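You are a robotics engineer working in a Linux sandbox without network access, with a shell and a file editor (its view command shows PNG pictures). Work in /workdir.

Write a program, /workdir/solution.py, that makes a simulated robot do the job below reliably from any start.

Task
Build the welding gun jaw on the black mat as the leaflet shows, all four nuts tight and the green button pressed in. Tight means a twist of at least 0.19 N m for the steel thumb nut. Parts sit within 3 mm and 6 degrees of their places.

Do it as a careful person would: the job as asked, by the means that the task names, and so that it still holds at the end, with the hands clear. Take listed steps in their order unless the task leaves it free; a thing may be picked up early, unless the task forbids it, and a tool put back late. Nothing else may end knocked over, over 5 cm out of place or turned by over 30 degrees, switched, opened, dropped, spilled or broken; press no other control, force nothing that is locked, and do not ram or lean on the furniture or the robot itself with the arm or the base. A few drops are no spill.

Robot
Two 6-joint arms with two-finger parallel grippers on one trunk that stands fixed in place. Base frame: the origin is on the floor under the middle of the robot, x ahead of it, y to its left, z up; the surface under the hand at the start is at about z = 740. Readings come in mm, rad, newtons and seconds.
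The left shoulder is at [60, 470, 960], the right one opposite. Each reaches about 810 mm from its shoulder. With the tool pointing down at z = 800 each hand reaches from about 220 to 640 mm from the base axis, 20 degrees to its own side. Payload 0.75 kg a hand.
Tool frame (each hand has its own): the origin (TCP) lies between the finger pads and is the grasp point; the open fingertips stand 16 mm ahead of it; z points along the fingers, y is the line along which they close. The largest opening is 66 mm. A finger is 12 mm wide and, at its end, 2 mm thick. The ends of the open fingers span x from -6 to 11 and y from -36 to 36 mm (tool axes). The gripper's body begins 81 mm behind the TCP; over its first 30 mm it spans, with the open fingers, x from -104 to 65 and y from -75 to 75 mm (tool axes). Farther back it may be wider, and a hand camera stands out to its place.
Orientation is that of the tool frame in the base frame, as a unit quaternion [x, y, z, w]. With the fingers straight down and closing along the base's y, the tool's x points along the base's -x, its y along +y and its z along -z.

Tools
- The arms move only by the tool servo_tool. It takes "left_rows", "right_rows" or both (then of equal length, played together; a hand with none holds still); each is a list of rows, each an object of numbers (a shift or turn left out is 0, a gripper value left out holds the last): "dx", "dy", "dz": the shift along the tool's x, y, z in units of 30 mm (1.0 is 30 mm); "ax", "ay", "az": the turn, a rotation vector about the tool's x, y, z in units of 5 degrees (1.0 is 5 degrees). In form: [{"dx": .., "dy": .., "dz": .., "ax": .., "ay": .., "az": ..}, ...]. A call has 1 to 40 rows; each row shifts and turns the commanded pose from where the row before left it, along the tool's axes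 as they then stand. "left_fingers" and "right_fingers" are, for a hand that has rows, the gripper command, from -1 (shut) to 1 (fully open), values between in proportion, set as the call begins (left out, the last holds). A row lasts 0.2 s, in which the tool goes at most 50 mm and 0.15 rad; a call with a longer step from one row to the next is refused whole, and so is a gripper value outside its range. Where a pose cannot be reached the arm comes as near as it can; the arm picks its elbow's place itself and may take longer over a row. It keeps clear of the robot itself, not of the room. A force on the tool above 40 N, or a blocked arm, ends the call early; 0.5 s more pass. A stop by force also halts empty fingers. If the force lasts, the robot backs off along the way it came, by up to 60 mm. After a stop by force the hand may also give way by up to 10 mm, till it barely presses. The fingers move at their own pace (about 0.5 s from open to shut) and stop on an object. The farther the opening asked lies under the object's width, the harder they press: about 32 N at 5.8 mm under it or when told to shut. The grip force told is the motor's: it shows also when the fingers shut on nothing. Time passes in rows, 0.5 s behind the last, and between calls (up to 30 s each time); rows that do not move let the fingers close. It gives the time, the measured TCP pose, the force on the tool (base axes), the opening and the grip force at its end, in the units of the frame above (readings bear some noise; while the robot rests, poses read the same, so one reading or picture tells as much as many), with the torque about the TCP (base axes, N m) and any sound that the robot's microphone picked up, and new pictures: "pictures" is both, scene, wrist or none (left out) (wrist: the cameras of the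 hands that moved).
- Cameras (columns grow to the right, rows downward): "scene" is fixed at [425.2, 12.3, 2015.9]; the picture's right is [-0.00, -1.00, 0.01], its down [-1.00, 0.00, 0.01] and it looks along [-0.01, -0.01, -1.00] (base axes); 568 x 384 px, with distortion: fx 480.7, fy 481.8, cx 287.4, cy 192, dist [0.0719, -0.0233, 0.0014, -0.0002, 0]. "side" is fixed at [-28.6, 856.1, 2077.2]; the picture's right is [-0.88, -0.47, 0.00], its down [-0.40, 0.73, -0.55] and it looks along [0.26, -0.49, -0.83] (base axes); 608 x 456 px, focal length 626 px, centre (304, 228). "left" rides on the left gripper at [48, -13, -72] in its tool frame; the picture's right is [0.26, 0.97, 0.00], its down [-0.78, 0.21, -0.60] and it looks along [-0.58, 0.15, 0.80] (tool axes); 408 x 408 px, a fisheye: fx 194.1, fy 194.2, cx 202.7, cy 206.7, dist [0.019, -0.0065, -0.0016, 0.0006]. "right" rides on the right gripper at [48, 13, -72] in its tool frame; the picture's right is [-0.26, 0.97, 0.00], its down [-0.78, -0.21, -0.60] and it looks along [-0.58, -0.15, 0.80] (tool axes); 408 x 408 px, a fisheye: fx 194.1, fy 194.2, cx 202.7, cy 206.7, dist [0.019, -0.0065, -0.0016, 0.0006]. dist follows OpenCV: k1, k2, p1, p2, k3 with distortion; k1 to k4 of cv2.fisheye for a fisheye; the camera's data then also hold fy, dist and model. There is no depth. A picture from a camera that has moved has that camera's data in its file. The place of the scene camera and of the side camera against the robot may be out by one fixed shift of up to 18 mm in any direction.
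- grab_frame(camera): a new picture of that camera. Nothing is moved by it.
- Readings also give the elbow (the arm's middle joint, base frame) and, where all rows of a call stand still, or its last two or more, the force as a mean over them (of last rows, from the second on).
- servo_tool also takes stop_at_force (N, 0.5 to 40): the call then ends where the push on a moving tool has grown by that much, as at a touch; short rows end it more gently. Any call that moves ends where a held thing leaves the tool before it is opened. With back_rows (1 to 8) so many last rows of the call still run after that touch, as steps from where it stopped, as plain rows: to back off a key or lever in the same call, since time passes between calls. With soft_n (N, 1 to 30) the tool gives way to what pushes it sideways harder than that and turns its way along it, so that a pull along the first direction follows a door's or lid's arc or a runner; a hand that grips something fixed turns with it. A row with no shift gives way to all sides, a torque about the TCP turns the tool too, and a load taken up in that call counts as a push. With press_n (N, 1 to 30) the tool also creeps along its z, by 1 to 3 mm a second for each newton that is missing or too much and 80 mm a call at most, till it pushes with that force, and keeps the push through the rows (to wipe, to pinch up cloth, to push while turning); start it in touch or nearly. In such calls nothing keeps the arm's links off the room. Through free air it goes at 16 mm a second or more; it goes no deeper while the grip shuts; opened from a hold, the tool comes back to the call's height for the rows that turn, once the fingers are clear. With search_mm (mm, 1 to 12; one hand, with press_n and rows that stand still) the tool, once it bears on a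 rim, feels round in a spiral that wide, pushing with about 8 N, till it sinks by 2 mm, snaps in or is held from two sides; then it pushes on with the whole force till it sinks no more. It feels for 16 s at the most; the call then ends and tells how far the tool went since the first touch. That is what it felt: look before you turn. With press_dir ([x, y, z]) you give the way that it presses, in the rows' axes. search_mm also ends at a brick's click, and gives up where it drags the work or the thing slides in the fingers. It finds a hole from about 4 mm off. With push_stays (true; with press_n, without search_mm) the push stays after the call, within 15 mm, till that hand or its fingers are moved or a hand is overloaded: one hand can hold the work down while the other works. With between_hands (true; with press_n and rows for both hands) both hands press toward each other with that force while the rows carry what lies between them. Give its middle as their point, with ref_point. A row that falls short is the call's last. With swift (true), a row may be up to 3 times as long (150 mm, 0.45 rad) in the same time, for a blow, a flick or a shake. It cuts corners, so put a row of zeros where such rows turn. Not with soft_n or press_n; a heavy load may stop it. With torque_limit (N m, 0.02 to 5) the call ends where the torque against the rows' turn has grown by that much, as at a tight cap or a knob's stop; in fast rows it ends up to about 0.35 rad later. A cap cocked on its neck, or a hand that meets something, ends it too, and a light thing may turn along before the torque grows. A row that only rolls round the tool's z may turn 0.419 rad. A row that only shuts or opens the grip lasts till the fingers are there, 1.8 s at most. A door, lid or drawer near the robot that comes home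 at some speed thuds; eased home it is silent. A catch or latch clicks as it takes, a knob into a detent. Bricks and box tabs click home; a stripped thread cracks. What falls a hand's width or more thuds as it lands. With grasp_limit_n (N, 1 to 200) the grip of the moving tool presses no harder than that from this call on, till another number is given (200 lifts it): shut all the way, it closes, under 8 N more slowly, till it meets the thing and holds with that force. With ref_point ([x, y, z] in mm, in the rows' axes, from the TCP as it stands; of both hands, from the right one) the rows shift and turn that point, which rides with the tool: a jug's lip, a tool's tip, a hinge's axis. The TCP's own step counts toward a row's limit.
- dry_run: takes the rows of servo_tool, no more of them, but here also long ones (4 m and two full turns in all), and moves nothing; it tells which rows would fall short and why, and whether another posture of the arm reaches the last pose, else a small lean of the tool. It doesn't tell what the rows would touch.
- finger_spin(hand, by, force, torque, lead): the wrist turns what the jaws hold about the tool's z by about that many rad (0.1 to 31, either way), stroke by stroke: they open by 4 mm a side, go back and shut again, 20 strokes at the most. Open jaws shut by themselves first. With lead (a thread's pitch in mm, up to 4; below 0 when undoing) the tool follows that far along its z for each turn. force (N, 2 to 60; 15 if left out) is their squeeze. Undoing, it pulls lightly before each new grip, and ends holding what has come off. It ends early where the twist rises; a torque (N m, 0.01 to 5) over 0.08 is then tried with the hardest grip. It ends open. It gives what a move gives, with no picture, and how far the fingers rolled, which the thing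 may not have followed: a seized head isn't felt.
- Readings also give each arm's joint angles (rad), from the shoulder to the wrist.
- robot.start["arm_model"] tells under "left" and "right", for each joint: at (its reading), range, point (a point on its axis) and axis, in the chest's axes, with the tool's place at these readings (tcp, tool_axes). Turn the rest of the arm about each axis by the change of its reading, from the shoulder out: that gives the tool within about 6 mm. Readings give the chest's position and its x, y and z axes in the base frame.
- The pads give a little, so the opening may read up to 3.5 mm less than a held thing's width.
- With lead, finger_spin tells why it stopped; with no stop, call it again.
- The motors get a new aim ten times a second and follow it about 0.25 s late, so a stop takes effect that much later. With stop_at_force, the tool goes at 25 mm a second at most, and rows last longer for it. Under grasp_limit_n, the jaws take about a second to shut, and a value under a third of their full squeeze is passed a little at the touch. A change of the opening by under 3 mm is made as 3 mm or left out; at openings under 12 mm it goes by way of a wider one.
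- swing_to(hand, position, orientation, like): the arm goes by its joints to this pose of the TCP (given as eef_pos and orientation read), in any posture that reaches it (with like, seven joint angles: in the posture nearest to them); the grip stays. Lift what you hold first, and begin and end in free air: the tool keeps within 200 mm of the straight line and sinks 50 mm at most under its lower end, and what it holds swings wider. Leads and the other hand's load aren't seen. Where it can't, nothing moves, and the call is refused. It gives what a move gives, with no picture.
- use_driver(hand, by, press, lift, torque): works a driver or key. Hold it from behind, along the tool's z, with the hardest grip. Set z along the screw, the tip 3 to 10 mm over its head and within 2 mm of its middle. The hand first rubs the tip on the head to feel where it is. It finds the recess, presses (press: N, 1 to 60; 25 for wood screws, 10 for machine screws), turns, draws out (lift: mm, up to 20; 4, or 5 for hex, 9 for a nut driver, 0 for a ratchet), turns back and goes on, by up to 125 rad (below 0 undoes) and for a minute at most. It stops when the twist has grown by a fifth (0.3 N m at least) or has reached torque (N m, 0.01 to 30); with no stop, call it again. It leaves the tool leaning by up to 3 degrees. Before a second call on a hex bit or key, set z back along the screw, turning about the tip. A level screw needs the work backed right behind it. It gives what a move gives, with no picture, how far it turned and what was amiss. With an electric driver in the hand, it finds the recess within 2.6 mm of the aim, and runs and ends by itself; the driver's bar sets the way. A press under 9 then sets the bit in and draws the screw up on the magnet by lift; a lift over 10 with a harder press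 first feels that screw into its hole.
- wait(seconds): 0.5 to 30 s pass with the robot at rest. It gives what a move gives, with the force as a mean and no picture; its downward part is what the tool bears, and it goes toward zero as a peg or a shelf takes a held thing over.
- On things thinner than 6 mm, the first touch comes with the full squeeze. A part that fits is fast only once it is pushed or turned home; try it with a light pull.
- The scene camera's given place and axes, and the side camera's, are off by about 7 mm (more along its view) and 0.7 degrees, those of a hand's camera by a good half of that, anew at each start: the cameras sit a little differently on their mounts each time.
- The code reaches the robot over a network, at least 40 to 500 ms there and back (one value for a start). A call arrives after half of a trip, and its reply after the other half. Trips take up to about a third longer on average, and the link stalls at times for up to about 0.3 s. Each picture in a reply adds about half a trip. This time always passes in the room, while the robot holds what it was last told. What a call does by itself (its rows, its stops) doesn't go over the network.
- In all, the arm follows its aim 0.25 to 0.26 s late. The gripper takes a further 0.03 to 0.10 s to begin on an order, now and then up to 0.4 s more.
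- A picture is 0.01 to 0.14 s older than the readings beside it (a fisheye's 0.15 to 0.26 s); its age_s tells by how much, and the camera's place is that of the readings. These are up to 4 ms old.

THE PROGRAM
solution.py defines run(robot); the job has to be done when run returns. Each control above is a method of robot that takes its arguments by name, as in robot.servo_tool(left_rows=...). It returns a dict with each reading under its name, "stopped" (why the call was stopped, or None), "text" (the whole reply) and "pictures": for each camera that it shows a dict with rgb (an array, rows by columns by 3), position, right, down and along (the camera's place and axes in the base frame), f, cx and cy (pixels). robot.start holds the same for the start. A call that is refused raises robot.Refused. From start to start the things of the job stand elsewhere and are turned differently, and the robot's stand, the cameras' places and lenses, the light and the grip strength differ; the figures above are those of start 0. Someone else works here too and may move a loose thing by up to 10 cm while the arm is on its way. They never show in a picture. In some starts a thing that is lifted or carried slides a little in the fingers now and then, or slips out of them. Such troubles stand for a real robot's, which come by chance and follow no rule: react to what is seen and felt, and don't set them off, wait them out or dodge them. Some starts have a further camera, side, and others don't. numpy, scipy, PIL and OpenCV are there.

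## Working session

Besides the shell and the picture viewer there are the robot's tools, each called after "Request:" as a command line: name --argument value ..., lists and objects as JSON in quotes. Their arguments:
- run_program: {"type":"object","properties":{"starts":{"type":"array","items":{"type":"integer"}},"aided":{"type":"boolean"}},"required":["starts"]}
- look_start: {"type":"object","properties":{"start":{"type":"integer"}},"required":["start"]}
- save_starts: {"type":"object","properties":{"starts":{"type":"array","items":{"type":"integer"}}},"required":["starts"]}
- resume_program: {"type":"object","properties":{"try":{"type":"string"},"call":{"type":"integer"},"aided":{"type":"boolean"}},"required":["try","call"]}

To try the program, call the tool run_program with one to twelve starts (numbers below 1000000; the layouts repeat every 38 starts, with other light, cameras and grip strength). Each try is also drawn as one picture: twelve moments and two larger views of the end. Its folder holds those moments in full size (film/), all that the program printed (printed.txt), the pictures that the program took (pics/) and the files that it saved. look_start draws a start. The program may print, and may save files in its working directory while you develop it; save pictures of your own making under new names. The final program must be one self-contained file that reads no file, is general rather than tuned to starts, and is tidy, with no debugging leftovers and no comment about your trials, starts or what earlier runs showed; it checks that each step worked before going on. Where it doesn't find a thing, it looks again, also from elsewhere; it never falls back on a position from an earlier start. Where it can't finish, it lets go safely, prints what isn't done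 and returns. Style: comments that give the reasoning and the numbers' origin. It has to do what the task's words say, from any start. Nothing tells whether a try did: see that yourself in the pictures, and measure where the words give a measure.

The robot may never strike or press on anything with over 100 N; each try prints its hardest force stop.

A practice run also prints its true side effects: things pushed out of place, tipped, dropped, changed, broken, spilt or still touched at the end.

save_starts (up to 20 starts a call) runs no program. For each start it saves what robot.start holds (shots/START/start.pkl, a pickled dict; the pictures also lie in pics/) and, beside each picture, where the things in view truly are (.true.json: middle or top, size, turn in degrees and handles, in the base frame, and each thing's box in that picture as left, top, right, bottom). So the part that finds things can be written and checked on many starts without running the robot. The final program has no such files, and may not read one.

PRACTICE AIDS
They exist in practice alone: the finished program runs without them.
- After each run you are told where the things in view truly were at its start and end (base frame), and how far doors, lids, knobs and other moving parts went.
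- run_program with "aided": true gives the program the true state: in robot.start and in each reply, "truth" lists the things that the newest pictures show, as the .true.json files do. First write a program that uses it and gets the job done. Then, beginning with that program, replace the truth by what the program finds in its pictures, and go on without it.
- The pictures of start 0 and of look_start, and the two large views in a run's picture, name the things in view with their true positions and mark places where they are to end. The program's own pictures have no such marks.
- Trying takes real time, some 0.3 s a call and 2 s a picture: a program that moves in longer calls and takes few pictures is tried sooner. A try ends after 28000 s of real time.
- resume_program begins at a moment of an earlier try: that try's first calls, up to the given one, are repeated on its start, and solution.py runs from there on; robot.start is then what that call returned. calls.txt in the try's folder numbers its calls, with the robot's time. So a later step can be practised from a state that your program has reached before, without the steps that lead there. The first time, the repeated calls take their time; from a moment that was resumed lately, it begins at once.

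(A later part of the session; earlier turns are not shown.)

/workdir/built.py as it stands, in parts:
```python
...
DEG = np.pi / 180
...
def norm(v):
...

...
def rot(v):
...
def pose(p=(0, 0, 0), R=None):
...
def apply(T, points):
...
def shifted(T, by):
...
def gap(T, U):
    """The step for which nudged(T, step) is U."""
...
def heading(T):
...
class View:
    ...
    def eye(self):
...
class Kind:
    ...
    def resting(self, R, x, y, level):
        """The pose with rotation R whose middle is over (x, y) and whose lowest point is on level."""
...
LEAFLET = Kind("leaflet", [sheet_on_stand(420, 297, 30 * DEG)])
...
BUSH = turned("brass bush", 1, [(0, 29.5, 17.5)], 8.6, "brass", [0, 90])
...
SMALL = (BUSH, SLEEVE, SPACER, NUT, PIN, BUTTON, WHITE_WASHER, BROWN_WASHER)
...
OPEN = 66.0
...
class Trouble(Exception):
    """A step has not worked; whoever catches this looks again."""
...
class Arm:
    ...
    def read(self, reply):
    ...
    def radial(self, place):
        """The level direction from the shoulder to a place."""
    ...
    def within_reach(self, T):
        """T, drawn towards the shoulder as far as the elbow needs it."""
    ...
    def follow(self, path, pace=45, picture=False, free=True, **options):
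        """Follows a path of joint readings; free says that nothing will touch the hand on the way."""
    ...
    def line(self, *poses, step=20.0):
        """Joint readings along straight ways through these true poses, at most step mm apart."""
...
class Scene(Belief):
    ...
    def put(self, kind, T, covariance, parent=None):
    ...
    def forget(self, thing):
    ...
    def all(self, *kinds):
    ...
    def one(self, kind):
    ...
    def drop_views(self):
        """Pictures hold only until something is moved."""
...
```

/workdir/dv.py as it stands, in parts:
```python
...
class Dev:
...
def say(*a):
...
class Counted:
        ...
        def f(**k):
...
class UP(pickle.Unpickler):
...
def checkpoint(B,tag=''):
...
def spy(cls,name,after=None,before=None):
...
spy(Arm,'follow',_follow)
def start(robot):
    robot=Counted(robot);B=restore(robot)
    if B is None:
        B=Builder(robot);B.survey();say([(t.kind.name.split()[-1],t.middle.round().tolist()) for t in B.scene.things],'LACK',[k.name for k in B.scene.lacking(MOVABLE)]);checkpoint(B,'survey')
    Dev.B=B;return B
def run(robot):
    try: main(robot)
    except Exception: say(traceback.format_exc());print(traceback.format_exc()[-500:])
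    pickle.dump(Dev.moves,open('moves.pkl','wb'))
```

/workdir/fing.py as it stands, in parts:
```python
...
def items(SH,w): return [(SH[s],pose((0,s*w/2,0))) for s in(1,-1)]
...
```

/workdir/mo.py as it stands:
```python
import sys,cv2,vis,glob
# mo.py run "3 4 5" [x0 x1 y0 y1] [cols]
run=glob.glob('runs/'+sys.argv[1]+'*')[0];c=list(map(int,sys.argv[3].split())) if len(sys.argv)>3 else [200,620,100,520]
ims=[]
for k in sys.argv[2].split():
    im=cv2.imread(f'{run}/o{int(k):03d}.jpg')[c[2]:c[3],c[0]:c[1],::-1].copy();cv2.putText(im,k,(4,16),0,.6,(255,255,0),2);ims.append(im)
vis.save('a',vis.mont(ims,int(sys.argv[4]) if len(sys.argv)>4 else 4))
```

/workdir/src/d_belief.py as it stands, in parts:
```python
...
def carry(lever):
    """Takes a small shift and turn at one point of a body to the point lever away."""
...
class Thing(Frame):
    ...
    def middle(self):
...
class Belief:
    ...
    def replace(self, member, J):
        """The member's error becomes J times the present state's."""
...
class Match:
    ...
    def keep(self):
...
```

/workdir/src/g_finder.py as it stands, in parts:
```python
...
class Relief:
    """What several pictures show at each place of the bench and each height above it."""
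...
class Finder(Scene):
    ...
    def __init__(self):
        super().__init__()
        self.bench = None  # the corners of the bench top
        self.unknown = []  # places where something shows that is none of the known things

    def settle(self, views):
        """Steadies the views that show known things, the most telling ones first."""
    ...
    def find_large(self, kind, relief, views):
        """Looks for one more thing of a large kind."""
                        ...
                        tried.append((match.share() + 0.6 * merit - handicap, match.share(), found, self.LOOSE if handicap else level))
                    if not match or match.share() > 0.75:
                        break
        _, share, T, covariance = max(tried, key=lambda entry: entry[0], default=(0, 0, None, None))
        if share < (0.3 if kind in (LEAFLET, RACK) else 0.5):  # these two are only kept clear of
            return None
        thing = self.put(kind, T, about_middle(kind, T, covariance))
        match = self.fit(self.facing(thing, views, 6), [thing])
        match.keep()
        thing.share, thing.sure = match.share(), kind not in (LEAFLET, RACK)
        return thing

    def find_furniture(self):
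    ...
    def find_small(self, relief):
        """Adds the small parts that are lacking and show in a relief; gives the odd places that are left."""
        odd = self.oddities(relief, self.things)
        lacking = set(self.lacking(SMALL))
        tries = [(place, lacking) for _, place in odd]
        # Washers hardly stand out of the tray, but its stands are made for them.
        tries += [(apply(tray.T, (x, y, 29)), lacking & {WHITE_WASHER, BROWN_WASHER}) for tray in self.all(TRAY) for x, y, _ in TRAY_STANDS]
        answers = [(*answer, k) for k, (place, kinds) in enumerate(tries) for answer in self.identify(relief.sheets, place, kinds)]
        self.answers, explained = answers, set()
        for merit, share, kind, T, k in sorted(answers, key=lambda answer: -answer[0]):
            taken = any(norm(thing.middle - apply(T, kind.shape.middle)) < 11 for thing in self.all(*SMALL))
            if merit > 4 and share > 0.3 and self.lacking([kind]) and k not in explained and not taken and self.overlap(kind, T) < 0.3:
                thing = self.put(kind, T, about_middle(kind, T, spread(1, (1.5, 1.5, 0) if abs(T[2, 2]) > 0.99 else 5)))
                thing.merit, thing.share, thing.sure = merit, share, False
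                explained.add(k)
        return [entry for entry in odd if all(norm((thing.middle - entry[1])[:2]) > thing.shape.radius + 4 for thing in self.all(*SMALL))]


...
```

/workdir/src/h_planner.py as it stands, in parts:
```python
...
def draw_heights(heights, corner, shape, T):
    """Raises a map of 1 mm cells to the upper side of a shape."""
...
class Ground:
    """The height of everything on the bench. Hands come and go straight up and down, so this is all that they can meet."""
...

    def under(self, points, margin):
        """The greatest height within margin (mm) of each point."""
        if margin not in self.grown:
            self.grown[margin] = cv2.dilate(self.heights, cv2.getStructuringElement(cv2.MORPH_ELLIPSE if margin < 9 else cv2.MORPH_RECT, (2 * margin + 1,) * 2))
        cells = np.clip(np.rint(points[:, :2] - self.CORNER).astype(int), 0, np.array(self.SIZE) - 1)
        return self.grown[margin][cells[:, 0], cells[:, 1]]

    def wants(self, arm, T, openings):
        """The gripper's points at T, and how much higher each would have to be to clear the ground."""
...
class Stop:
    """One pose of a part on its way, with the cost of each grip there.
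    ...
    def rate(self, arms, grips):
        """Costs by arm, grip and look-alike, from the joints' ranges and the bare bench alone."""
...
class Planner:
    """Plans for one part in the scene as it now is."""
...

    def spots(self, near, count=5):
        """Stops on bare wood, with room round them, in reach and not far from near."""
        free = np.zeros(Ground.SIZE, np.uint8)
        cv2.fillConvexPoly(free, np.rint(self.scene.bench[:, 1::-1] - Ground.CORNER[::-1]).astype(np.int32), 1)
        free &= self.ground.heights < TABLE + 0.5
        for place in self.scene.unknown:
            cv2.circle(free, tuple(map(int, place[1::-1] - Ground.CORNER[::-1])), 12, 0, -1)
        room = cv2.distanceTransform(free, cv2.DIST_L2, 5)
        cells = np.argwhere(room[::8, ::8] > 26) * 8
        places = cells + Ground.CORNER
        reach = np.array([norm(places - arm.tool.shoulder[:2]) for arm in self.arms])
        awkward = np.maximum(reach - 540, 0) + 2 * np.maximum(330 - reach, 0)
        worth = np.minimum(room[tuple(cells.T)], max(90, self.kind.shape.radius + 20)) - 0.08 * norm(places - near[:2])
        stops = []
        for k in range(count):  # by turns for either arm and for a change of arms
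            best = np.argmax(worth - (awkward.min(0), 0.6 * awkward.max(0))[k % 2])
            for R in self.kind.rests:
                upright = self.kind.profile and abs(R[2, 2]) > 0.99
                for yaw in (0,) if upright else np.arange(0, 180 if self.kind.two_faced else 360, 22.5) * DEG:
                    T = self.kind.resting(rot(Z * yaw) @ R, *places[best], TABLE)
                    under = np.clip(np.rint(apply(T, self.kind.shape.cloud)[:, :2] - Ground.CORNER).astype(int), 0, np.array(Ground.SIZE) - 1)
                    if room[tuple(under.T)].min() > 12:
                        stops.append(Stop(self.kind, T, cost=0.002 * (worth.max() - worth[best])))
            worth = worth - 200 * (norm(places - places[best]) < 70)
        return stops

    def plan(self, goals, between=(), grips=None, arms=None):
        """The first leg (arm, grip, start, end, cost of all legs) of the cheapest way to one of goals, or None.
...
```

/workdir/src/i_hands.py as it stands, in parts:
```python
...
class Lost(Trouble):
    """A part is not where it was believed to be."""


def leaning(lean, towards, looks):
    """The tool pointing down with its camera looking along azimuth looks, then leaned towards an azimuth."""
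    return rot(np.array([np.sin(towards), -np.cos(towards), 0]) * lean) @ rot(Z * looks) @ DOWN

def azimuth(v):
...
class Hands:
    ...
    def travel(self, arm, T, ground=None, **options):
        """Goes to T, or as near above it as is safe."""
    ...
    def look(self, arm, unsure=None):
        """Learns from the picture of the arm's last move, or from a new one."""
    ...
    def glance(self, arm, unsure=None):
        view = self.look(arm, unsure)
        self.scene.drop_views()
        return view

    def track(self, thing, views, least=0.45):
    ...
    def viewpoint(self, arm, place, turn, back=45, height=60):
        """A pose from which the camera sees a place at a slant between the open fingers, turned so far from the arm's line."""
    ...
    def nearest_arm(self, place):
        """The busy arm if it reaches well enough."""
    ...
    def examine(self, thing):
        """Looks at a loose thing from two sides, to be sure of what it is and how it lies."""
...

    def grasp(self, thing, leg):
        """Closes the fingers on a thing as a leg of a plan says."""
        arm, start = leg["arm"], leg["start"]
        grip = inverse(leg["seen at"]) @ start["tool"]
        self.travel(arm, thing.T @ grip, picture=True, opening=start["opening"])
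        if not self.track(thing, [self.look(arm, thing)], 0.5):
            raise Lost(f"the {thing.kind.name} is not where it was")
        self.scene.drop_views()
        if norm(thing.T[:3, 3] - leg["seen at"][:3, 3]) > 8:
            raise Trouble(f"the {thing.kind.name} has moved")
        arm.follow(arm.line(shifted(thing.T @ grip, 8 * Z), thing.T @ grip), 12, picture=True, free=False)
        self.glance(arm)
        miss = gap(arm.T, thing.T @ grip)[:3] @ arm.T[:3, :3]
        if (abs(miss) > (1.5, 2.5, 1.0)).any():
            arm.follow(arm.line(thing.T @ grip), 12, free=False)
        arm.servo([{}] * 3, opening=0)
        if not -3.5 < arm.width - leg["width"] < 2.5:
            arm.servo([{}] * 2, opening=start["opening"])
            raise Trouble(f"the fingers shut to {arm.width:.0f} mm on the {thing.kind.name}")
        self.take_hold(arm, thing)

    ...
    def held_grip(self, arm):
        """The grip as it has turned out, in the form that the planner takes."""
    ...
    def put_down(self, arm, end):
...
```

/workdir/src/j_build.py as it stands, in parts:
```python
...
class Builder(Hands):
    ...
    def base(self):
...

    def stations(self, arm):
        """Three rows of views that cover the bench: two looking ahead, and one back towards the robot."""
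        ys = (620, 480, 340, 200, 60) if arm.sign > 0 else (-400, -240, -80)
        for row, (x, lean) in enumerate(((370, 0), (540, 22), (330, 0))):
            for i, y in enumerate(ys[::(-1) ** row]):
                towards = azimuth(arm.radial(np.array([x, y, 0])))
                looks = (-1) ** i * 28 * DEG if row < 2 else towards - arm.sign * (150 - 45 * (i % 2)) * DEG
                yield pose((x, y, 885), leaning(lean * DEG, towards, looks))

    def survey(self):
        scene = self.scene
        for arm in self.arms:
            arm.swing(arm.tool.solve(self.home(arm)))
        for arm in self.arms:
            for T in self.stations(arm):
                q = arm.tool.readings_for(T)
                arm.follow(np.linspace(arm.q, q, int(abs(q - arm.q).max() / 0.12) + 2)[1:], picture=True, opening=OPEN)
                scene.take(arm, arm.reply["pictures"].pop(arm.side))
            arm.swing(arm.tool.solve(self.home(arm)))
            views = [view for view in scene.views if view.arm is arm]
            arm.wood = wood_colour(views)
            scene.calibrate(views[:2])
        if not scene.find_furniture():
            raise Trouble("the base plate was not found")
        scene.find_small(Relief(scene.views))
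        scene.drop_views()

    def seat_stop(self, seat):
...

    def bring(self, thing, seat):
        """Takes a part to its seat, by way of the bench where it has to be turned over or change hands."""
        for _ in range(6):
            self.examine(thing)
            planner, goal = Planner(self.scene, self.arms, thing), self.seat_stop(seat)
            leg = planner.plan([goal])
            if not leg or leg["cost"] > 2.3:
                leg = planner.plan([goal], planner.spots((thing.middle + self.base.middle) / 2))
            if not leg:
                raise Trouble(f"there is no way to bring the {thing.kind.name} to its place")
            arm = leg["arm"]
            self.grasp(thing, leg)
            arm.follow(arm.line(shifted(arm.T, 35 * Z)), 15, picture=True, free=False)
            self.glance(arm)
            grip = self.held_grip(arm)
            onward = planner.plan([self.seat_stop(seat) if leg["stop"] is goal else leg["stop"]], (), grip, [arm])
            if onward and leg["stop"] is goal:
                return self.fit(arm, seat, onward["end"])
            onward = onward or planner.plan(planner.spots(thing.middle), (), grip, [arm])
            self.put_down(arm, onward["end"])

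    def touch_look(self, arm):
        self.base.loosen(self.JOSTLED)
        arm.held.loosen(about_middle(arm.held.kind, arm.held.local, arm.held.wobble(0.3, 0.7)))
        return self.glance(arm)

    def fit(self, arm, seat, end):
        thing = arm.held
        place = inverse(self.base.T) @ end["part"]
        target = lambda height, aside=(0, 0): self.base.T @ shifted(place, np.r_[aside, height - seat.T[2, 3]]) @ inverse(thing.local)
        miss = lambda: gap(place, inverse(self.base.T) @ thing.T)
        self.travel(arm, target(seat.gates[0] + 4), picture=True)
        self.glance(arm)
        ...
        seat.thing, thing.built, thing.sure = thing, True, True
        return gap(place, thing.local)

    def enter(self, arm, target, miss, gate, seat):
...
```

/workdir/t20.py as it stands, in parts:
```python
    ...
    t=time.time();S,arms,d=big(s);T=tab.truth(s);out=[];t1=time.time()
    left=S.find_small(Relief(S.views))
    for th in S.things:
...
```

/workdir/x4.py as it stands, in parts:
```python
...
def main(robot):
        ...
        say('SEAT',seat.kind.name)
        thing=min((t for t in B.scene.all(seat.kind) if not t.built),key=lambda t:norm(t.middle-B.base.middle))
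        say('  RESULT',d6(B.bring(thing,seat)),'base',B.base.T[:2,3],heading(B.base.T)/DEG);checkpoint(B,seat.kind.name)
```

```bash
cd /workdir && cut -c1-200 runs/013_start1/log.txt | head -130; cut -c1-200 runs/013_start20/log.txt | head -12
```

```text
[28 88s] [('plate', [455.0, 13.0, 774.0]), ('mat', [454.0, -51.0, 741.0]), ('tray', [452.0, 266.0, 753.0]), ('arm', [289.0, -85.0, 749.0]), ('arm', [276.0, 262.0, 748.0]), ('plate', [606.0, -389.0, 75
[28 88s] CHECKPOINT survey
[28 88s] SEAT brass bush
[29 118s]    o0 l 0.78 s0.7 n1 F[-4.94  0.13  1.01] w66.0 z817 cpu0.0
[30 122s]    o1 l 0.93 s1.6 n1 F[ 2.09 -0.1   1.31] w66.0 z806 cpu0.0
[30 122s]   confirm True [599. 371. 755.] [('bush', 140, 0.98, 0)] cpu0.2
[30 122s]   plan left cost 1.59 tilt 22 q6 56 open 34 rise 0.0  -> GOAL [454. -46. 751.] tilt 23 q6 10 open 34 rise 0.0  cpu0.1
[31 127s]    o2 l 0.94 s0.7 n2 F[ 1.81 -0.52  1.25] w34.0 z808 cpu0.0
[32 129s]    o3 l 0.82 s1.5 n2 F[-5.39  0.45  1.65] w34.0 z771 cpu0.0
[33 130s]   hold w16.9 mid [ 7.18 -0.01 14.05]
[34 132s]    o4 l 0.94 s0.8 n3 F[-0.71  0.07 -3.28] w16.9 z808 cpu0.0
[34 132s]   plan left cost 1.48  -> GOAL [454. -46. 751.] tilt 21 q6 -11 open 34 rise 0.0  cpu0.0
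[35 140s]    o5 l 0.88 s1.2 n4 F[-6.8   8.71 -0.84] w16.9 z851 cpu0.0
[36 142s]    o6 l 0.91 s1.9 n4 F[-5.93  8.08  0.12] w16.9 z833 cpu0.0
[36 142s]      miss [-0.85 -1.14 -3.09 -0.21  0.31 -0.03]
[37 144s]    o7 l 0.91 s2.4 n4 F[-1.17  2.74  1.76] w16.9 z829 cpu0.0
[37 144s]      miss [-0.23  0.41 -6.71  0.09 -0.   -0.05]
[40 151s]    o8 l 0.85 s1.5 n3 F[-0.06  1.02 -2.22] w33.8 z800 cpu0.0
[40 151s]   RESULT [ 0.65  0.21  0.68  1.12 -0.98  0.  ] base [402.79  74.43] -89.57092633550582
[40 151s] CHECKPOINT brass bush
[40 151s] SEAT white sleeve
[41 157s]    o9 l 0.85 s0.8 n5 F[ 0.7  -1.58  1.43] w65.9 z832 cpu0.0
[42 160s]    o10 l 0.83 s1.3 n5 F[-0.86  0.51 -1.7 ] w65.9 z833 cpu0.0
[42 160s]   confirm True [359. 174. 773.] [('sleeve', 62, 0.81, 0)] cpu0.3
[42 160s]   plan left cost 1.02 tilt 0 q6 0 open 29 rise 0.0  -> GOAL [403.  74. 751.] tilt 0 q6 -4 open 29 rise 0.0  cpu0.1
[43 164s]    o11 l 0.82 s0.9 n5 F[-3.15  3.74  0.78] w28.9 z823 cpu0.0
[44 166s]    o12 l 0.80 s2.1 n6 F[ 0.57 -1.33  1.71] w28.9 z791 cpu0.0
[46 168s]   hold w11.9 mid [ 3.18 -0.   15.86]
[47 170s]    track white sleeve 0.68
[47 170s]    o13 l 0.80 s1.6 n5 F[-0.55  0.75 -2.86] w11.9 z821 cpu0.1
[47 170s]   plan left cost 1.02  -> GOAL [403.  74. 751.] tilt 1 q6 -4 open 29 rise 0.0  cpu0.0
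[48 174s]    o14 l 0.91 s1.5 n6 F[-4.54  5.25 -0.11] w11.9 z853 cpu0.0
[49 176s]    o15 l 0.89 s1.9 n5 F[ 0.87 -1.16  1.56] w11.9 z839 cpu0.0
[49 176s]      miss [-0.36 -0.68  3.36  0.01 -0.36 -0.01]
[50 178s]    o16 l 0.89 s0.7 n4 F[-4.12  5.69  1.12] w11.9 z830 cpu0.0
[50 178s]      miss [-0.13 -0.08 -4.53 -0.33 -0.03 -0.06]
[53 185s]    o17 l 0.81 s1.4 n4 F[ 0.11  0.54 -2.59] w28.9 z801 cpu0.0
[53 185s]   RESULT [ 0.05 -0.44 -0.5  -0.42 -0.49 -0.  ] base [403.98  73.67] -89.58832081260006
[53 185s] CHECKPOINT white sleeve
[53 185s] SEAT white sleeve
[54 189s]    o18 l 0.86 s0.9 n6 F[ 1.36 -1.34  1.06] w65.9 z813 cpu0.0
[55 192s]    o19 l 0.86 s1.6 n5 F[ 2.75 -4.54 -1.73] w65.9 z814 cpu0.0
[55 192s]   confirm True [246.  95. 755.] [('sleeve', 71, 0.83, 1), ('nut', 34, 0.34, 83)] cpu0.3
[55 192s]   plan left cost 1.20 tilt 8 q6 112 open 29 rise 0.0  -> GOAL [405. -21. 751.] tilt 8 q6 5 open 29 rise 0.0  cpu0.1
[56 196s]    o20 l 0.79 s1.3 n4 F[ 0.33 -0.72  1.81] w28.9 z808 cpu0.0
[57 199s]    o21 l 0.80 s1.5 n3 F[-0.49  0.91  1.52] w28.9 z773 cpu0.0
[59 201s]   hold w12.0 mid [ 4.28 -0.01 16.36]
[60 203s]    o22 l 0.79 s1.1 n4 F[-0.26  1.   -3.05] w12.0 z807 cpu0.0
[60 203s]   plan left cost 1.15  -> GOAL [405. -21. 751.] tilt 7 q6 5 open 29 rise 0.0  cpu0.0
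[61 210s]    o23 l 0.91 s2.2 n7 F[-6.18  8.25 -1.03] w12.0 z852 cpu0.1
[62 212s]    o24 l 0.87 s2.5 n5 F[ 1.06 -1.77  1.94] w12.0 z839 cpu0.0
[62 212s]      miss [-1.06 -0.41  2.61  0.12 -0.17  0.18]
[63 214s]    o25 l 0.84 s3.1 n5 F[-5.89  7.64  0.31] w12.0 z829 cpu0.0
[63 214s]      miss [-0.87 -0.2  -7.24  0.05  0.01  0.17]
[66 220s]    o26 l 0.84 s1.1 n5 F[ 1.97 -3.28 -2.59] w29.0 z808 cpu0.0
[66 220s]   RESULT [-0.24 -0.04 -0.26  0.11 -0.2   0.  ] base [402.98  74.04] -89.44349742831916
[66 220s] CHECKPOINT white sleeve
[66 220s] SEAT white washer
[67 225s]    o27 l 0.82 s0.7 n3 F[ 6.16 -2.31 -1.54] w66.0 z832 cpu0.0
[68 228s]    o28 l 0.79 s0.9 n3 F[ 1.4  -0.3   1.71] w66.0 z825 cpu0.0
[68 228s]   confirm True [527. 267. 768.] [('washer', 191, 0.81, 0)] cpu0.3
[68 228s]   plan left cost 1.69 tilt 22 q6 -81 open 64 rise 0.0  -> GOAL [454. -46. 751.] tilt 23 q6 -12 open 64 rise 5.7  cpu0.1
[69 232s]    o29 l 0.82 s1.5 n1 F[ 0.98 -0.46  1.6 ] w66.0 z808 cpu0.0
[70 233s]    o30 l 0.80 s2.6 n2 F[-1.56  0.99  1.82] w66.0 z779 cpu0.0
[71 235s]   hold w46.8 mid [ 1.18 -0.02  9.57]
[72 237s]    o31 l 0.78 s2.1 n1 F[-1.07  0.28 -3.38] w46.8 z811 cpu0.0
[72 237s]   plan left cost 1.58  -> GOAL [454. -46. 751.] tilt 22 q6 -11 open 64 rise 7.5  cpu0.0
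[73 243s]    o32 l 0.90 s1.2 n7 F[-6.17  7.84 -0.25] w46.8 z843 cpu0.1
[74 245s]    o33 l 0.93 s1.2 n6 F[0.32 0.32 1.45] w46.8 z821 cpu0.0
[75 247s]    o34 l 0.87 s1.8 n5 F[-3.53  4.64  1.41] w46.8 z793 cpu0.0
[75 247s]      miss [-1.28 -2.38 -0.32 -0.19  0.48 -0.12]
[76 249s]    o35 l 0.83 s1.2 n5 F[-3.72  4.94  1.3 ] w46.8 z790 cpu0.0
[76 249s]      miss [ 0.3   0.96 -3.82  0.17 -0.05  0.06]
[79 254s]    o36 l 0.87 s1.9 n5 F[-0.51  0.85 -2.74] w63.8 z794 cpu0.0
[79 254s]   RESULT [ 0.01 -0.15 -0.73 -0.13 -0.6  -0.  ] base [402.77  74.84] -89.49856983707289
[79 254s] CHECKPOINT white washer
[79 254s] SEAT brown strip
[82 266s]    o37 r 0.81 s1.2 n8 F[1.08 0.5  1.97] w66.0 z859 cpu0.0
[83 270s]    o38 r 0.80 s1.1 n7 F[-1.8  -1.26  0.37] w66.0 z855 cpu0.1
[83 270s]   plan right cost 1.36 tilt 7 q6 -56 open 46 rise 0.0  -> GOAL [403.  27. 751.] tilt 7 q6 141 open 46 rise 4.9  cpu0.1
[84 275s]    o39 r 0.82 s0.9 n5 F[-3.09 -1.6   1.22] w46.0 z795 cpu0.0
[85 277s]    o40 r 0.82 s1.9 n6 F[0.99 0.3  1.87] w46.0 z768 cpu0.0
[87 279s]   hold w28.9 mid [ 3.91  0.02 13.64]
[88 281s]    o41 r 0.80 s1.7 n4 F[-0.69 -0.48 -3.74] w28.9 z801 cpu0.0
[88 281s]   plan right cost 1.27  -> GOAL [403.  27. 751.] tilt 7 q6 142 open 46 rise 2.7  cpu0.0
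[90 296s]    o42 r 0.91 s1.5 n4 F[-3.23 -4.6   0.72] w28.9 z835 cpu0.0
[91 297s]    o43 r 0.93 s1.8 n4 F[-0.45 -0.16  1.01] w28.9 z821 cpu0.0
[92 299s]    o44 r 0.88 s1.2 n3 F[1.5  2.25 1.55] w28.9 z799 cpu0.0
[92 299s]      miss [ 2.09  0.66  2.66 -0.23 -0.13 -0.06]
[93 301s]    o45 r 0.87 s2.3 n3 F[-4.83 -7.04  8.46] w28.9 z796 cpu0.0
[93 301s]      miss [ 0.98  0.71 -0.53 -0.09  0.12 -0.15]
[94 305s]    o46 r 0.87 s2.0 n3 F[ 6.2   9.17 -1.98] w28.9 z792 cpu0.0
[94 305s]      miss [ 0.56 -1.   -3.99 -0.12  0.05 -0.17]
[97 312s]    o47 r 0.84 s1.5 n6 F[ 1.08  1.8  -2.31] w45.8 z795 cpu0.0
[97 312s]   RESULT [-0.47  1.23 -0.32 -0.1   0.67 -0.11] base [402.5   73.56] -89.42946708122633
[97 312s] CHECKPOINT brown strip
[97 312s] SEAT straight arm
[98 316s]    o48 r 0.86 s1.6 n9 F[ 2.52  4.76 -1.06] w65.9 z850 cpu0.1
[99 320s]    o49 r 0.92 s1.2 n7 F[ 2.72  3.82 -1.46] w65.9 z848 cpu0.0
[99 320s]    track straight arm 0.00
[99 320s] Traceback (most recent call last):
  File "solution.py", line 2239, in run
    try: main(robot)
         ~~~~^^^^^^^
  File "solution.py", line 2258, in main
    say('  RESULT',d6(B.bring(thing,seat)),'base',B.base.T[:2,3],heading(B.base.T)/DEG);checkpoint(B,seat.kind.name)
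                      ~~~~~~~^^^^^^^^^^^^
  File "solution.py", line 2092, in bring
    self.examine(thing)
    ~~~~~~~~~~~~^^^^^^^
  File "solution.py", line 1955, in examine
    raise Lost(f"the {thing.kind.name} is not where it was")
<run_path>.Lost: the straight arm is not where it was

[28 97s] [('plate', [409.0, 59.0, 774.0]), ('mat', [407.0, -5.0, 741.0]), ('tray', [408.0, 313.0, 753.0]), ('arm', [258.0, -44.0, 749.0]), ('arm', [233.0, 310.0, 749.0]), ('plate', [508.0, -396.0, 760
[28 97s] CHECKPOINT survey
[28 97s] SEAT brass bush
[29 131s]    o0 l 0.76 s0.9 n4 F[ 0.76 -0.71  2.13] w65.9 z817 cpu0.0
[30 135s]    o1 l 0.80 s0.9 n4 F[-2.59  3.87  0.65] w65.9 z816 cpu0.0
[30 135s]   confirm True [206. 187. 752.] [('bush', 42, 0.86, 1), ('bush', 23, 0.53, 89)] cpu0.2
[30 135s]   plan NONE cpu1.9
[30 135s]   plan NONE cpu2.4
[30 135s] Traceback (most recent call last):
  File "solution.py", line 2239, in run
    try: main(robot)
         ~~~~^^^^^^^
```

```bash
cd /workdir && cat > ck.py <<'E'
"""from ck import * ; B=load('013_start20',call) : offline access to a checkpoint with the present sources"""
import glob,os
os.environ.setdefault('OPENBLAS_NUM_THREADS','1')
exec(compile(''.join(open(f).read() for f in sorted(glob.glob('/workdir/src/*.py')))+open('/workdir/dv.py').read(),'all','exec'))
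import sys as _s;Dev.log=_s.stdout
import vis
def load(run,call=None):
    fs=sorted(glob.glob(f'/workdir/runs/{run}*/ck_{call or "*"}_*.pkl'),key=lambda f:int(f.split('ck_')[1].split('_')[0]))
    u=UP(open(fs[-1],'rb'));u.robot=None;return u.load()[0]
E
cat > t25.py <<'E'
from ck import *
B=load('013_start20');t=B.scene.one(BUSH);print(t.T)
P=Planner(B.scene,B.arms,t);G=P.GRIPS[BUSH];s=Stop(BUSH,t.T);s.rate(B.arms,G)
print(np.isfinite(s.costs).sum((1,2)))
best=[]
for g,k in np.argwhere(np.isfinite(s.costs[0])):
    p,w=P.fixed.wants(B.arms[0],s.tools[g,k],(17.5,24.5));best.append((w.max(),np.arccos(-s.tools[g,k,2,2])/DEG,*p[w.argmax()]))
print(np.array(sorted(best)[:5]))
g=B.seat_stop(B.seats[0]);g.rate(B.arms,G);print(np.isfinite(g.costs).sum((1,2)))
E
python3 t25.py
```

```text
[[  1.     0.     0.02 205.95]
 [ -0.     1.    -0.   188.69]
 [ -0.02   0.     1.   740.26]
 [  0.     0.     0.     1.  ]]
[4570  443]
[[ -2.02  16.04 210.5  201.88 758.48]
 [ -1.93  23.5  212.48 201.67 758.39]
 [ -1.56  23.5  206.49 202.41 758.03]
 [ -1.56  45.9  216.21 199.85 757.35]
 [ -1.51  23.54 210.03 201.88 757.96]]
[2593 2611]
```

```bash
cd /workdir && cat >> t25.py <<'E'
print(P.plan([g]))
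print(len(g.checked),[ (k,v is not None) for k,v in list(g.checked.items())[:10]])
best=[]
for a,k in np.argwhere(np.isfinite(g.costs[0]))[::20]:
    p,w=P.fixed.wants(B.arms[0],g.tools[a,k],(17.5,24.5));best.append((w.max(),np.arccos(-g.tools[a,k,2,2])/DEG,*p[w.argmax()]))
print(np.array(sorted(best)[:5]));print(B.base.T, B.scene.one(LEAFLET).T)
E
python3 t25.py | tail -18
```

```text
       [  0.26,  -0.  ,  -0.97, 787.01],
       [  0.  ,   0.  ,   0.  ,   1.  ]]), 'part': array([[  0.  ,  -1.  ,  -0.  , 407.34],
       [  1.  ,   0.  ,   0.  ,   0.2 ],
       [ -0.  ,  -0.  ,   1.  , 751.14],
       [  0.  ,   0.  ,   0.  ,   1.  ]])}, 'cost': np.float64(1.4442039934444517)}
1 [((np.int64(0), np.int64(107)), True)]
[[-18.7    0.1  395.69   8.38 770.61]
 [-18.07   7.46 404.73  13.95 770.  ]
 [-17.5   15.1  408.54  10.72 769.43]
 [-16.7    0.1  398.57   1.46 768.62]
 [-16.51  30.06 420.52   3.43 768.47]]
[[ -0.     1.    -0.   357.61]
 [ -1.    -0.     0.   120.3 ]
 [  0.     0.     1.   742.94]
 [  0.     0.     0.     1.  ]] [[  0.1    1.    -0.   600.84]
 [ -1.     0.1   -0.   -11.14]
 [ -0.     0.     1.   740.  ]
 [  0.     0.     0.     1.  ]]
```

```bash
cd /workdir && python3 - <<'E'
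p='src/i_hands.py';s=open(p).read()
s=s.replace('''    def grasp(self, thing, leg):''','''    def stations(self, arm, again=False):
        """Rows of views that cover the bench: some looking ahead, and one back towards the robot.

        A second round stands between the places of the first and also looks farther out.
        """
        ys = np.array((620, 480, 340, 200, 60) if arm.sign > 0 else (-400, -240, -80)) - 70 * again
        rows = ((410, 0, 28), (520, 22, 28), (600, 35, 20), (350, 0, None)) if again else ((370, 0, 28), (540, 22, 28), (330, 0, None))
        for row, (x, lean, turn) in enumerate(rows):
            for i, y in enumerate(ys[::(-1) ** row]):
                towards = azimuth(arm.radial(np.array([x, y, 0])))
                looks = (-1) ** (i + again) * turn * DEG if turn else towards - arm.sign * (150 - 45 * (i % 2)) * DEG
                yield arm.within_reach(pose((x, y, 885), leaning(lean * DEG, towards, looks)))

    def search(self, kind, near=None):
        """Looks for a lacking part: round where it last was, then all over the bench, then closely at all that is unexplained."""
        scene, known = self.scene, len(self.scene.all(kind))
        rounds = [[(arm, T) for arm in self.arms for T in self.stations(arm, True)]]
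        if near is not None:
            arm = self.nearest_arm(near)
            places = [near + rot(Z * azimuth(arm.radial(near))) @ (x, y, 0) for x, y in ((-70, -65), (-70, 65), (0, 0), (50, 65), (50, -65))]
            rounds.insert(0, [(arm, self.viewpoint(arm, place, turn * DEG, 30, 125)) for place, turn in zip(places, (25, -25, 0, -35, 35))])
        for stations in rounds:
            scene.drop_views()
            ground = Ground(scene.things)
            for arm, T in stations:
                self.travel(arm, T, ground, picture=True, opening=OPEN)
                self.look(arm)
            relief = Relief(scene.views)
            scene.find_small(relief) if kind in SMALL else scene.find_large(kind, relief, scene.views)
            scene.drop_views()
            if len(scene.all(kind)) > known:
                return scene.all(kind)[-1]
        for place in scene.unknown[:12] if kind in SMALL else ():
            thing = scene.put(kind, kind.resting(np.eye(3), *place[:2], place[2] - 8), scene.LOOSE)
            try:
                self.examine(thing)
                return thing
            except Lost:
                continue
        raise Trouble(f"the {kind.name} was not found")

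    def lose(self, thing):
        self.scene.drop_views()
        self.scene.forget(thing)
        return Lost(thing)

    def grasp(self, thing, leg):''')
s=s.replace('''raise Lost(f"the {thing.kind.name} is not where it was")''','raise self.lose(thing)')
s=s.replace('''    """A part is not where it was believed to be."""
''','''    """A part is not where it was believed to be."""

    def __init__(self, thing):
        super().__init__(f"the {thing.kind.name} is not where it was")
        self.kind, self.place = thing.kind, thing.middle
''')
s=s.replace('''        self.scene.drop_views()
        self.scene.forget(thing)
        return Lost(thing)''','''        self.scene.drop_views()
        self.scene.forget(thing)
        return Lost(thing)''')
open(p,'w').write(s)

p='src/g_finder.py';s=open(p).read()
s=s.replace('''        self.unknown = []  # places where something shows that is none of the known things
''','''        self.unknown = []  # places where something shows that is none of the known things
        self.refuted = []  # (kind, place) that a close look has ruled out
''')
s=s.replace('''            match.keep()
        return bool(own)''','''            match.keep()
        else:
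            self.refuted.append((thing.kind, thing.middle))
        return bool(own)''')
s=s.replace('''            taken = any(norm(thing.middle - apply(T, kind.shape.middle)) < 11 for thing in self.all(*SMALL))
''','''            ruled_out = [thing.middle for thing in self.all(*SMALL)] + [place for refuted, place in self.refuted if refuted is kind and merit < 25]
            taken = any(norm(place - apply(T, kind.shape.middle)) < 11 for place in ruled_out)
''')
s=s.replace('''        return [entry for entry in odd if all(norm((thing.middle - entry[1])[:2]) > thing.shape.radius + 4 for thing in self.all(*SMALL))]''','''        self.unknown = [place for _, place in odd if all(norm((thing.middle - place)[:2]) > thing.shape.radius + 4 for thing in self.all(*SMALL))]''')
s=s.replace('that are lacking and show in a relief; gives the odd places that are left."""','that are lacking and show in a relief."""')
open(p,'w').write(s)

p='src/h_planner.py';s=open(p).read()
s=s.replace('''    def spots(self, near, count=5):''','''    def riders(self, T, shape=None):
        """The loose small parts that are on, in or under the way of this part at pose T."""
        heights = np.zeros(Ground.SIZE, np.float32)
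        draw_heights(heights, Ground.CORNER, self.kind.shape, T)
        cloud = apply(T, self.kind.shape.cloud)
        found = []
        for other in self.loose:
            covered = heights[tuple(Ground.cells(other.cloud).T)] > 0
            beneath = cloud[norm(cloud[:, :2] - other.middle[:2]) < other.shape.radius + 3, 2].min(initial=np.inf)
            if covered.mean() > 0.1 and other.cloud[:, 2].max() > beneath - 2:
                found.append(other)
        return found

    def spots(self, near, count=5):''').replace("def riders(self, T, shape=None):","def riders(self, T):")
s=s.replace('''        cells = np.clip(np.rint(points[:, :2] - self.CORNER).astype(int), 0, np.array(self.SIZE) - 1)
        return self.grown[margin][cells[:, 0], cells[:, 1]]''','''        return self.grown[margin][tuple(self.cells(points).T)]''')
s=s.replace('''    def under(self, points, margin):''','''    @classmethod
    def cells(cls, points):
        return np.clip(np.rint(points[:, :2] - cls.CORNER).astype(np.int32), 0, np.int32(cls.SIZE) - 1)

    def under(self, points, margin):''')
s=s.replace('''                    under = np.clip(np.rint(apply(T, self.kind.shape.cloud)[:, :2] - Ground.CORNER).astype(int), 0, np.array(Ground.SIZE) - 1)
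                    if room[tuple(under.T)].min() > 12:''','''                    if room[tuple(Ground.cells(apply(T, self.kind.shape.cloud)).T)].min() > 12:''')
open(p,'w').write(s)

p='src/j_build.py';s=open(p).read()
a=s.index('    def stations(self, arm):');b=s.index('    def survey(self):')
s=s[:a]+s[b:]
a=s.index('    def bring(self, thing, seat):');b=s.index('    def touch_look(')
s=s[:a]+'''    def carry(self, thing, seat=None):
        """Takes a part one leg towards its seat, or (with no seat) out of the way; a part that hinders this goes first.

        Parts go by way of the bench where they have to be turned over or change hands.
        """
        self.examine(thing)
        planner = Planner(self.scene, self.arms, thing)
        goals = [self.seat_stop(seat)] if seat else planner.spots(thing.middle)
        riders = [] if thing.kind in SMALL else planner.riders(thing.T) + planner.riders(goals[0].T)
        if riders:
            return self.carry(riders[0])
        leg = planner.plan(goals)
        if seat and (not leg or leg["cost"] > 2.3):
            leg = planner.plan(goals, planner.spots((thing.middle + self.base.middle) / 2))
        if not leg:
            raise Trouble(f"there is no way to move the {thing.kind.name}")
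        blockers = leg["start"]["blockers"] | leg["end"]["blockers"]
        if blockers and seat:
            return self.carry(min(blockers, key=lambda other: norm(other.middle - thing.middle)))
        arm, last = leg["arm"], seat and leg["stop"] is goals[0]
        self.grasp(thing, leg)
        arm.follow(arm.line(shifted(arm.T, 35 * Z)), 15, picture=True, free=False)
        self.glance(arm)
        grip = self.held_grip(arm)
        onward = planner.plan([self.seat_stop(seat) if last else leg["stop"]], (), grip, [arm])
        if onward and last:
            return self.fit(arm, seat, onward["end"])
        onward = onward or planner.plan(planner.spots(thing.middle), (), grip, [arm])
        self.put_down(arm, onward["end"])

    def fill(self, seat):
        """Works at one step of the leaflet until it is done."""
        last_seen = {}
        for _ in range(12):
            try:
                spare = [thing for thing in self.scene.all(seat.kind) if not thing.built]
                nearest = min(spare, key=lambda thing: norm(thing.middle - self.base.middle), default=None)
                if last_seen:
                    self.search(*last_seen.popitem())
                else:
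                    self.carry(nearest or self.search(seat.kind), seat)
            except Lost as lost:
                last_seen[lost.kind] = lost.place
            if seat.thing:
                return

'''+s[b:]
s=s.replace("        return gap(place, thing.local)\n","")
open(p,'w').write(s)
p='dv.py';s=open(p).read()
s=s.replace("print(traceback.format_exc()[-500:])","print(traceback.format_exc()[-200:]);Dev.B and checkpoint(Dev.B,'fail')")
s=s.replace("def start(robot):","""spy(Builder,'fit',lambda s,r,dt,a,seat,end:seat.thing and say('  RESULT',seat.thing.local[:3,3]-seat.T[:3,3],'tilt',(np.arccos(min(1,abs(seat.thing.local[2,2])))/DEG).round(1),'base',s.base.T[:2,3],round(heading(s.base.T)/DEG,1)))
spy(Hands,'search',lambda s,r,dt,*a:say('  found',r.kind.name,r.middle.round()),lambda s,k,near=None:say('  SEARCH',k.name,near))
def start(robot):""")
open(p,'w').write(s)
p='x4.py';s=open(p).read()
s=s[:s.index("        thing=min(")]+"        B.fill(seat);checkpoint(B,seat.kind.name)\n"
open(p,'w').write(s)
E
sed -i 's/left=S.find_small(Relief(S.views))/S.find_small(Relief(S.views))/; s/,.odd.,\[round(float(o\[0\]),2) for o in left\[:4\]\],len(left),/,/' t20.py
python3 mk.py dv.py x4.py && python3 -c "import solution"; sed -n 95,99p runs/013_start1/calls.txt | cut -c1-150
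```

```text
95 308.3 s servo_tool
96 309.7 s servo_tool
97 311.6 s servo_tool
98 316.4 s servo_tool
99 320.1 s servo_tool
```

Request:
resume_program --try "013_start1" --call 97 --aided true

```text
start 1: the program ran to its end; ended at 476 s after 56 calls; force stops 0; side effects: none; picture: runs/014_start1/film.png
truly, at the start (base frame, mm): brown insulating strip middle [294.0, -340.0, 755.0], turned -86.0 degrees; white insulating sleeve middle [248.0, 92.0, 755.0], turned -121.0 degrees; white thrust washer middle [530.0, 337.0, 769.0], turned -90.0 degrees; brown insulating washer middle [530.0, 187.0, 768.0], turned -90.0 degrees; brown insulating strip middle [352.0, -336.0, 755.0], turned -86.0 degrees; white insulating sleeve middle [362.0, 170.0, 773.0], turned 4.0 degrees; white thrust washer middle [530.0, 262.0, 769.0], turned -90.0 degrees; brown insulating washer middle [475.0, 187.0, 768.0], turned -90.0 degrees; straight copper arm middle [293.0, -88.0, 749.0], turned -85.0 degrees; brass pivot bush middle [602.0, 365.0, 755.0], turned 129.0 degrees; hooked copper arm middle [280.0, 257.0, 749.0], turned -90.0 degrees; small air cylinder middle [416.0, -351.0, 754.0], turned -103.0 degrees; steel link pin middle [584.0, -32.0, 751.0], turned 41.0 degrees; black spacer middle [222.0, 237.0, 749.0], turned 93.0 degrees; blue handle plate middle [604.0, -393.0, 760.0], turned -52.0 degrees; green trigger button middle [614.0, 205.0, 749.0], turned 109.0 degrees
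truly, at the end (base frame, mm): brown insulating strip middle [294.0, -340.0, 755.0], turned -86.0 degrees; white insulating sleeve middle [402.0, -18.0, 766.0], turned -23.0 degrees; white thrust washer middle [530.0, 337.0, 769.0], turned -90.0 degrees; brown insulating washer middle [530.0, 187.0, 768.0], turned -90.0 degrees; brown insulating strip middle [404.0, 30.0, 754.0], turned 89.0 degrees; white insulating sleeve middle [404.0, 77.0, 766.0], turned 22.0 degrees; white thrust washer middle [451.0, -44.0, 754.0], turned -166.0 degrees; brown insulating washer middle [475.0, 187.0, 768.0], turned -90.0 degrees; straight copper arm middle [410.0, -52.0, 766.0], turned -90.0 degrees; brass pivot bush middle [452.0, -44.0, 766.0], turned 130.0 degrees; hooked copper arm middle [280.0, 257.0, 749.0], turned -90.0 degrees; small air cylinder middle [416.0, -351.0, 754.0], turned -103.0 degrees; steel link pin middle [584.0, -32.0, 751.0], turned 41.0 degrees; black spacer middle [222.0, 237.0, 749.0], turned 93.0 degrees; blue handle plate middle [604.0, -393.0, 760.0], turned -52.0 degrees; green trigger button middle [614.0, 205.0, 749.0], turned 109.0 degrees
^^^^^^^^^^^^^^^^^^^^^^^^^^^^^^
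  File "solution.py", line 2164, in carry
    raise Trouble(f"there is no way to move the {thing.kind.name}")
<run_path>.Trouble: there is no way to move the hooked arm
```

```bash
cd /workdir && cut -c1-170 runs/014_start1/log.txt | grep -v "^  File\|^    " | head -75; ls runs/014_start1/ck*
```

```text
[97 0s] restored /workdir/runs/013_start1/ck_97_311.6.pkl 0.024999999999999786
[97 0s] SEAT straight arm
[98 316s]    o0 r 0.85 s1.7 n9 F[ 2.65  4.7  -1.35] w65.9 z850 cpu0.1
[99 320s]    o1 r 0.93 s1.3 n7 F[ 2.58  4.01 -1.56] w65.9 z849 cpu0.0
[99 320s]    track straight arm 0.00
[99 320s]   SEARCH straight arm [289.04 -84.93 748.84]
[100 322s]    o2 r 0.86 s1.3 n10 F[ 2.97  3.59 -0.79] w65.9 z874 cpu0.1
[101 325s]    o3 r 0.80 s1.5 n11 F[-2.02 -3.55 -0.51] w65.9 z875 cpu0.1
[102 328s]    o4 r 0.81 s1.2 n11 F[-2.39 -4.5  -0.26] w65.9 z874 cpu0.1
[103 330s]    o5 r 0.81 s1.1 n9 F[-2.53 -5.9  -0.36] w65.9 z871 cpu0.1
[104 334s]    o6 r 0.90 s1.4 n9 F[ 4.36  5.54 -0.94] w65.9 z874 cpu0.0
[104 334s]   found straight arm [282. -18. 749.]
[105 338s]    o7 r 0.88 s1.4 n8 F[0.94 1.4  1.68] w65.9 z848 cpu0.1
[106 342s]    o8 r 0.86 s0.9 n10 F[-2.31 -5.18  0.29] w65.9 z849 cpu0.0
[106 342s]   plan left cost 1.16 tilt 7 q6 24 open 46 rise 0.0  -> GOAL [403.  74. 757.] tilt 8 q6 39 open 46 rise 0.0  cpu0.0
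[109 356s]    o9 l 0.97 s1.4 n4 F[-2.29  4.71  0.96] w45.8 z807 cpu0.0
[110 358s]    o10 l 0.96 s1.7 n5 F[-0.41  0.65  1.74] w45.8 z760 cpu0.0
[112 361s]   hold w29.8 mid [-51.06   4.3   18.58]
[113 363s]    o11 l 0.97 s1.1 n4 F[ 0.99 -2.03 -7.12] w29.8 z790 cpu0.0
[113 363s]   plan left cost 1.14  -> GOAL [403.  74. 757.] tilt 10 q6 41 open 47 rise 0.0  cpu0.0
[114 367s]    o12 l 0.87 s1.2 n3 F[-6.07  6.97 -4.14] w29.8 z836 cpu0.1
[115 370s]    o13 l 0.94 s1.9 n4 F[ 6.47 -7.5  -5.7 ] w29.8 z819 cpu0.0
[116 372s]    o14 l 0.85 s1.9 n4 F[ 0.38 -1.62  1.92] w29.8 z803 cpu0.1
[116 372s]      miss [-0.47  0.15  6.53 -0.02  3.77 -0.28]
[117 376s]    o15 l 0.89 s1.1 n4 F[ 6.3  -7.77 -5.21] w29.8 z794 cpu0.1
[117 376s]      miss [-0.46 -0.53  0.75  0.8   6.44 -0.31]
[118 380s]    o16 l 0.83 s2.5 n4 F[-3.42  3.24 -3.07] w29.8 z795 cpu0.1
[118 380s]      miss [-1.11 -1.35  2.1  -0.76  6.96  0.48]
[119 384s]    o17 l 0.78 s1.4 n3 F[ 0.1  -1.5  -1.88] w29.8 z802 cpu0.0
[119 384s]      miss [-0.42 -0.44  7.69 -0.06  5.8   0.16]
[120 387s]    o18 l 0.81 s1.3 n3 F[ 1.02 -2.86 -2.42] w29.8 z797 cpu0.0
[120 387s]      miss [ 1.61  0.72  0.33  0.88  3.67 -0.17]
[121 391s]    track straight arm 0.50
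[121 391s]    o19 l False F[-3.79  3.78 -1.65] w29.8 z795 cpu0.1
[121 391s]      miss [-1.04  1.62  8.63  0.51  4.07 -0.63]
[122 394s]    track straight arm 0.00
[122 394s]    o20 l 0.71 s1.8 n2 F[-3.6   3.66 -1.44] w29.8 z793 cpu0.0
[122 394s]      miss [2.03 0.84 2.38 0.71 0.62 0.04]
[123 396s]    track straight arm 0.00
[123 396s]    o21 l False F[ 1.92 -4.65 -1.41] w29.8 z789 cpu0.0
[123 396s]      miss [ 1.09  0.91 -1.7   0.8   0.12  0.13]
[124 400s]    track straight arm 0.00
[124 400s]    o22 l False F[-3.33  2.6  -1.2 ] w29.8 z789 cpu0.0
[124 400s]      miss [ 0.11  0.86 -2.58  0.82  0.04  0.03]
[127 406s]    o23 l 0.76 s1.8 n6 F[ 4.15 -3.6  -3.2 ] w46.8 z803 cpu0.0
[127 406s]   RESULT [-0.08 -0.64  3.39] tilt 1.4 base [402.73  79.07] -90.9
[127 406s] CHECKPOINT straight arm
[127 406s] SEAT hooked arm
[128 410s]    o24 l 0.90 s0.8 n3 F[ 3.   -2.59 -2.46] w65.8 z849 cpu0.0
[129 414s]    o25 l 0.79 s0.6 n2 F[-2.67  2.97 -0.04] w65.8 z852 cpu0.0
[130 416s]    o26 l 0.82 s1.9 n2 F[ 3.41 -2.45 -1.92] w65.8 z826 cpu0.0
[131 420s]    o27 l 0.87 s1.0 n2 F[ 3.61 -2.07 -2.16] w65.8 z827 cpu0.0
[131 420s]   confirm True [256. 328. 767.] [('nut', 64, 0.82, 1), ('nut', 49, 0.55, 179)] cpu0.3
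[131 420s]   plan left cost 1.06 tilt 8 q6 -3 open 40 rise 0.0  -> GOAL [396. 466. 740.] tilt 8 q6 -1 open 40 rise 0.0  cpu0.3
[132 424s]    o28 l 0.83 s0.5 n2 F[-2.91  2.21  0.77] w39.8 z813 cpu0.0
[133 426s]    o29 l 0.72 s0.9 n3 F[ 0.65 -1.19  2.15] w39.8 z780 cpu0.0
[134 427s]   hold w23.5 mid [ 1.88  0.   12.98]
[135 429s]    o30 l 0.81 s0.6 n2 F[-1.12  0.08 -4.26] w23.5 z815 cpu0.0
[135 429s]   plan left cost 1.02  -> GOAL [396. 466. 740.] tilt 8 q6 -1 open 40 rise 0.0  cpu0.0
[136 433s]    o31 l 0.58 s2.3 n1 F[-4.24 -0.27  0.52] w23.5 z779 cpu0.0
[140 441s]    o32 l 0.88 s0.4 n3 F[ 3.45 -1.98 -1.19] w65.5 z849 cpu0.0
[141 445s]    o33 l 0.79 s0.5 n2 F[-2.83  3.    0.22] w65.5 z851 cpu0.0
[142 447s]    o34 l 0.83 s1.3 n6 F[-2.44  3.34  0.19] w65.5 z822 cpu0.0
[143 451s]    o35 l 0.85 s1.2 n6 F[ 2.96 -3.95 -1.59] w65.5 z822 cpu0.0
[143 451s]   confirm True [283. 167. 765.] [('nut', 79, 0.94, 1), ('nut', 65, 0.64, 26), ('nut', 53, 0.52, 147), ('nut', 41, 0.49, 101), ('nut', 39, 0.44, 66)] cpu0.6
[143 451s]   plan left cost 1.02 tilt 1 q6 7 open 40 rise 0.0  -> GOAL [284.  66. 740.] tilt 0 q6 -1 open 40 rise 0.0  cpu0.2
[144 454s]    o36 l 0.76 s1.3 n6 F[-2.45  3.29  0.66] w40.6 z810 cpu0.0
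[145 457s]    o37 l 0.67 s1.3 n5 F[ 0.48 -0.75  1.98] w40.6 z776 cpu0.0
[146 458s]   hold w23.5 mid [ 3.75  0.02 11.61]
[147 460s]    o38 l 0.76 s0.8 n6 F[-0.61  1.04 -3.43] w23.5 z809 cpu0.0
[147 460s]   plan left cost 1.01  -> GOAL [284.  66. 740.] tilt 0 q6 -1 open 40 rise 0.0  cpu0.0
[148 463s]    o39 l 0.88 s0.8 n4 F[-2.4   4.8   0.59] w23.5 z776 cpu0.0
[152 472s]    o40 l 0.86 s0.4 n3 F[ 3.13 -2.74 -0.97] w66.0 z849 cpu0.0
[153 476s]    o41 l 0.80 s0.4 n2 F[-2.9   3.03  0.33] w66.0 z851 cpu0.0
[153 476s]   plan NONE cpu0.1
runs/014_start1/ck_127_405.6.pkl
runs/014_start1/ck_153_475.7.pkl
```

```bash
cd /workdir && python3 mo.py 014 "10 11 13 15 16 18 19 23" "60 760 40 600" 4 && python3 -c "
import cv2;im=cv2.imread('v/a.png');cv2.imwrite('v/a.png',cv2.resize(im,None,fx=.66,fy=.66,interpolation=cv2.INTER_AREA))"
```

```text
(no output)
```

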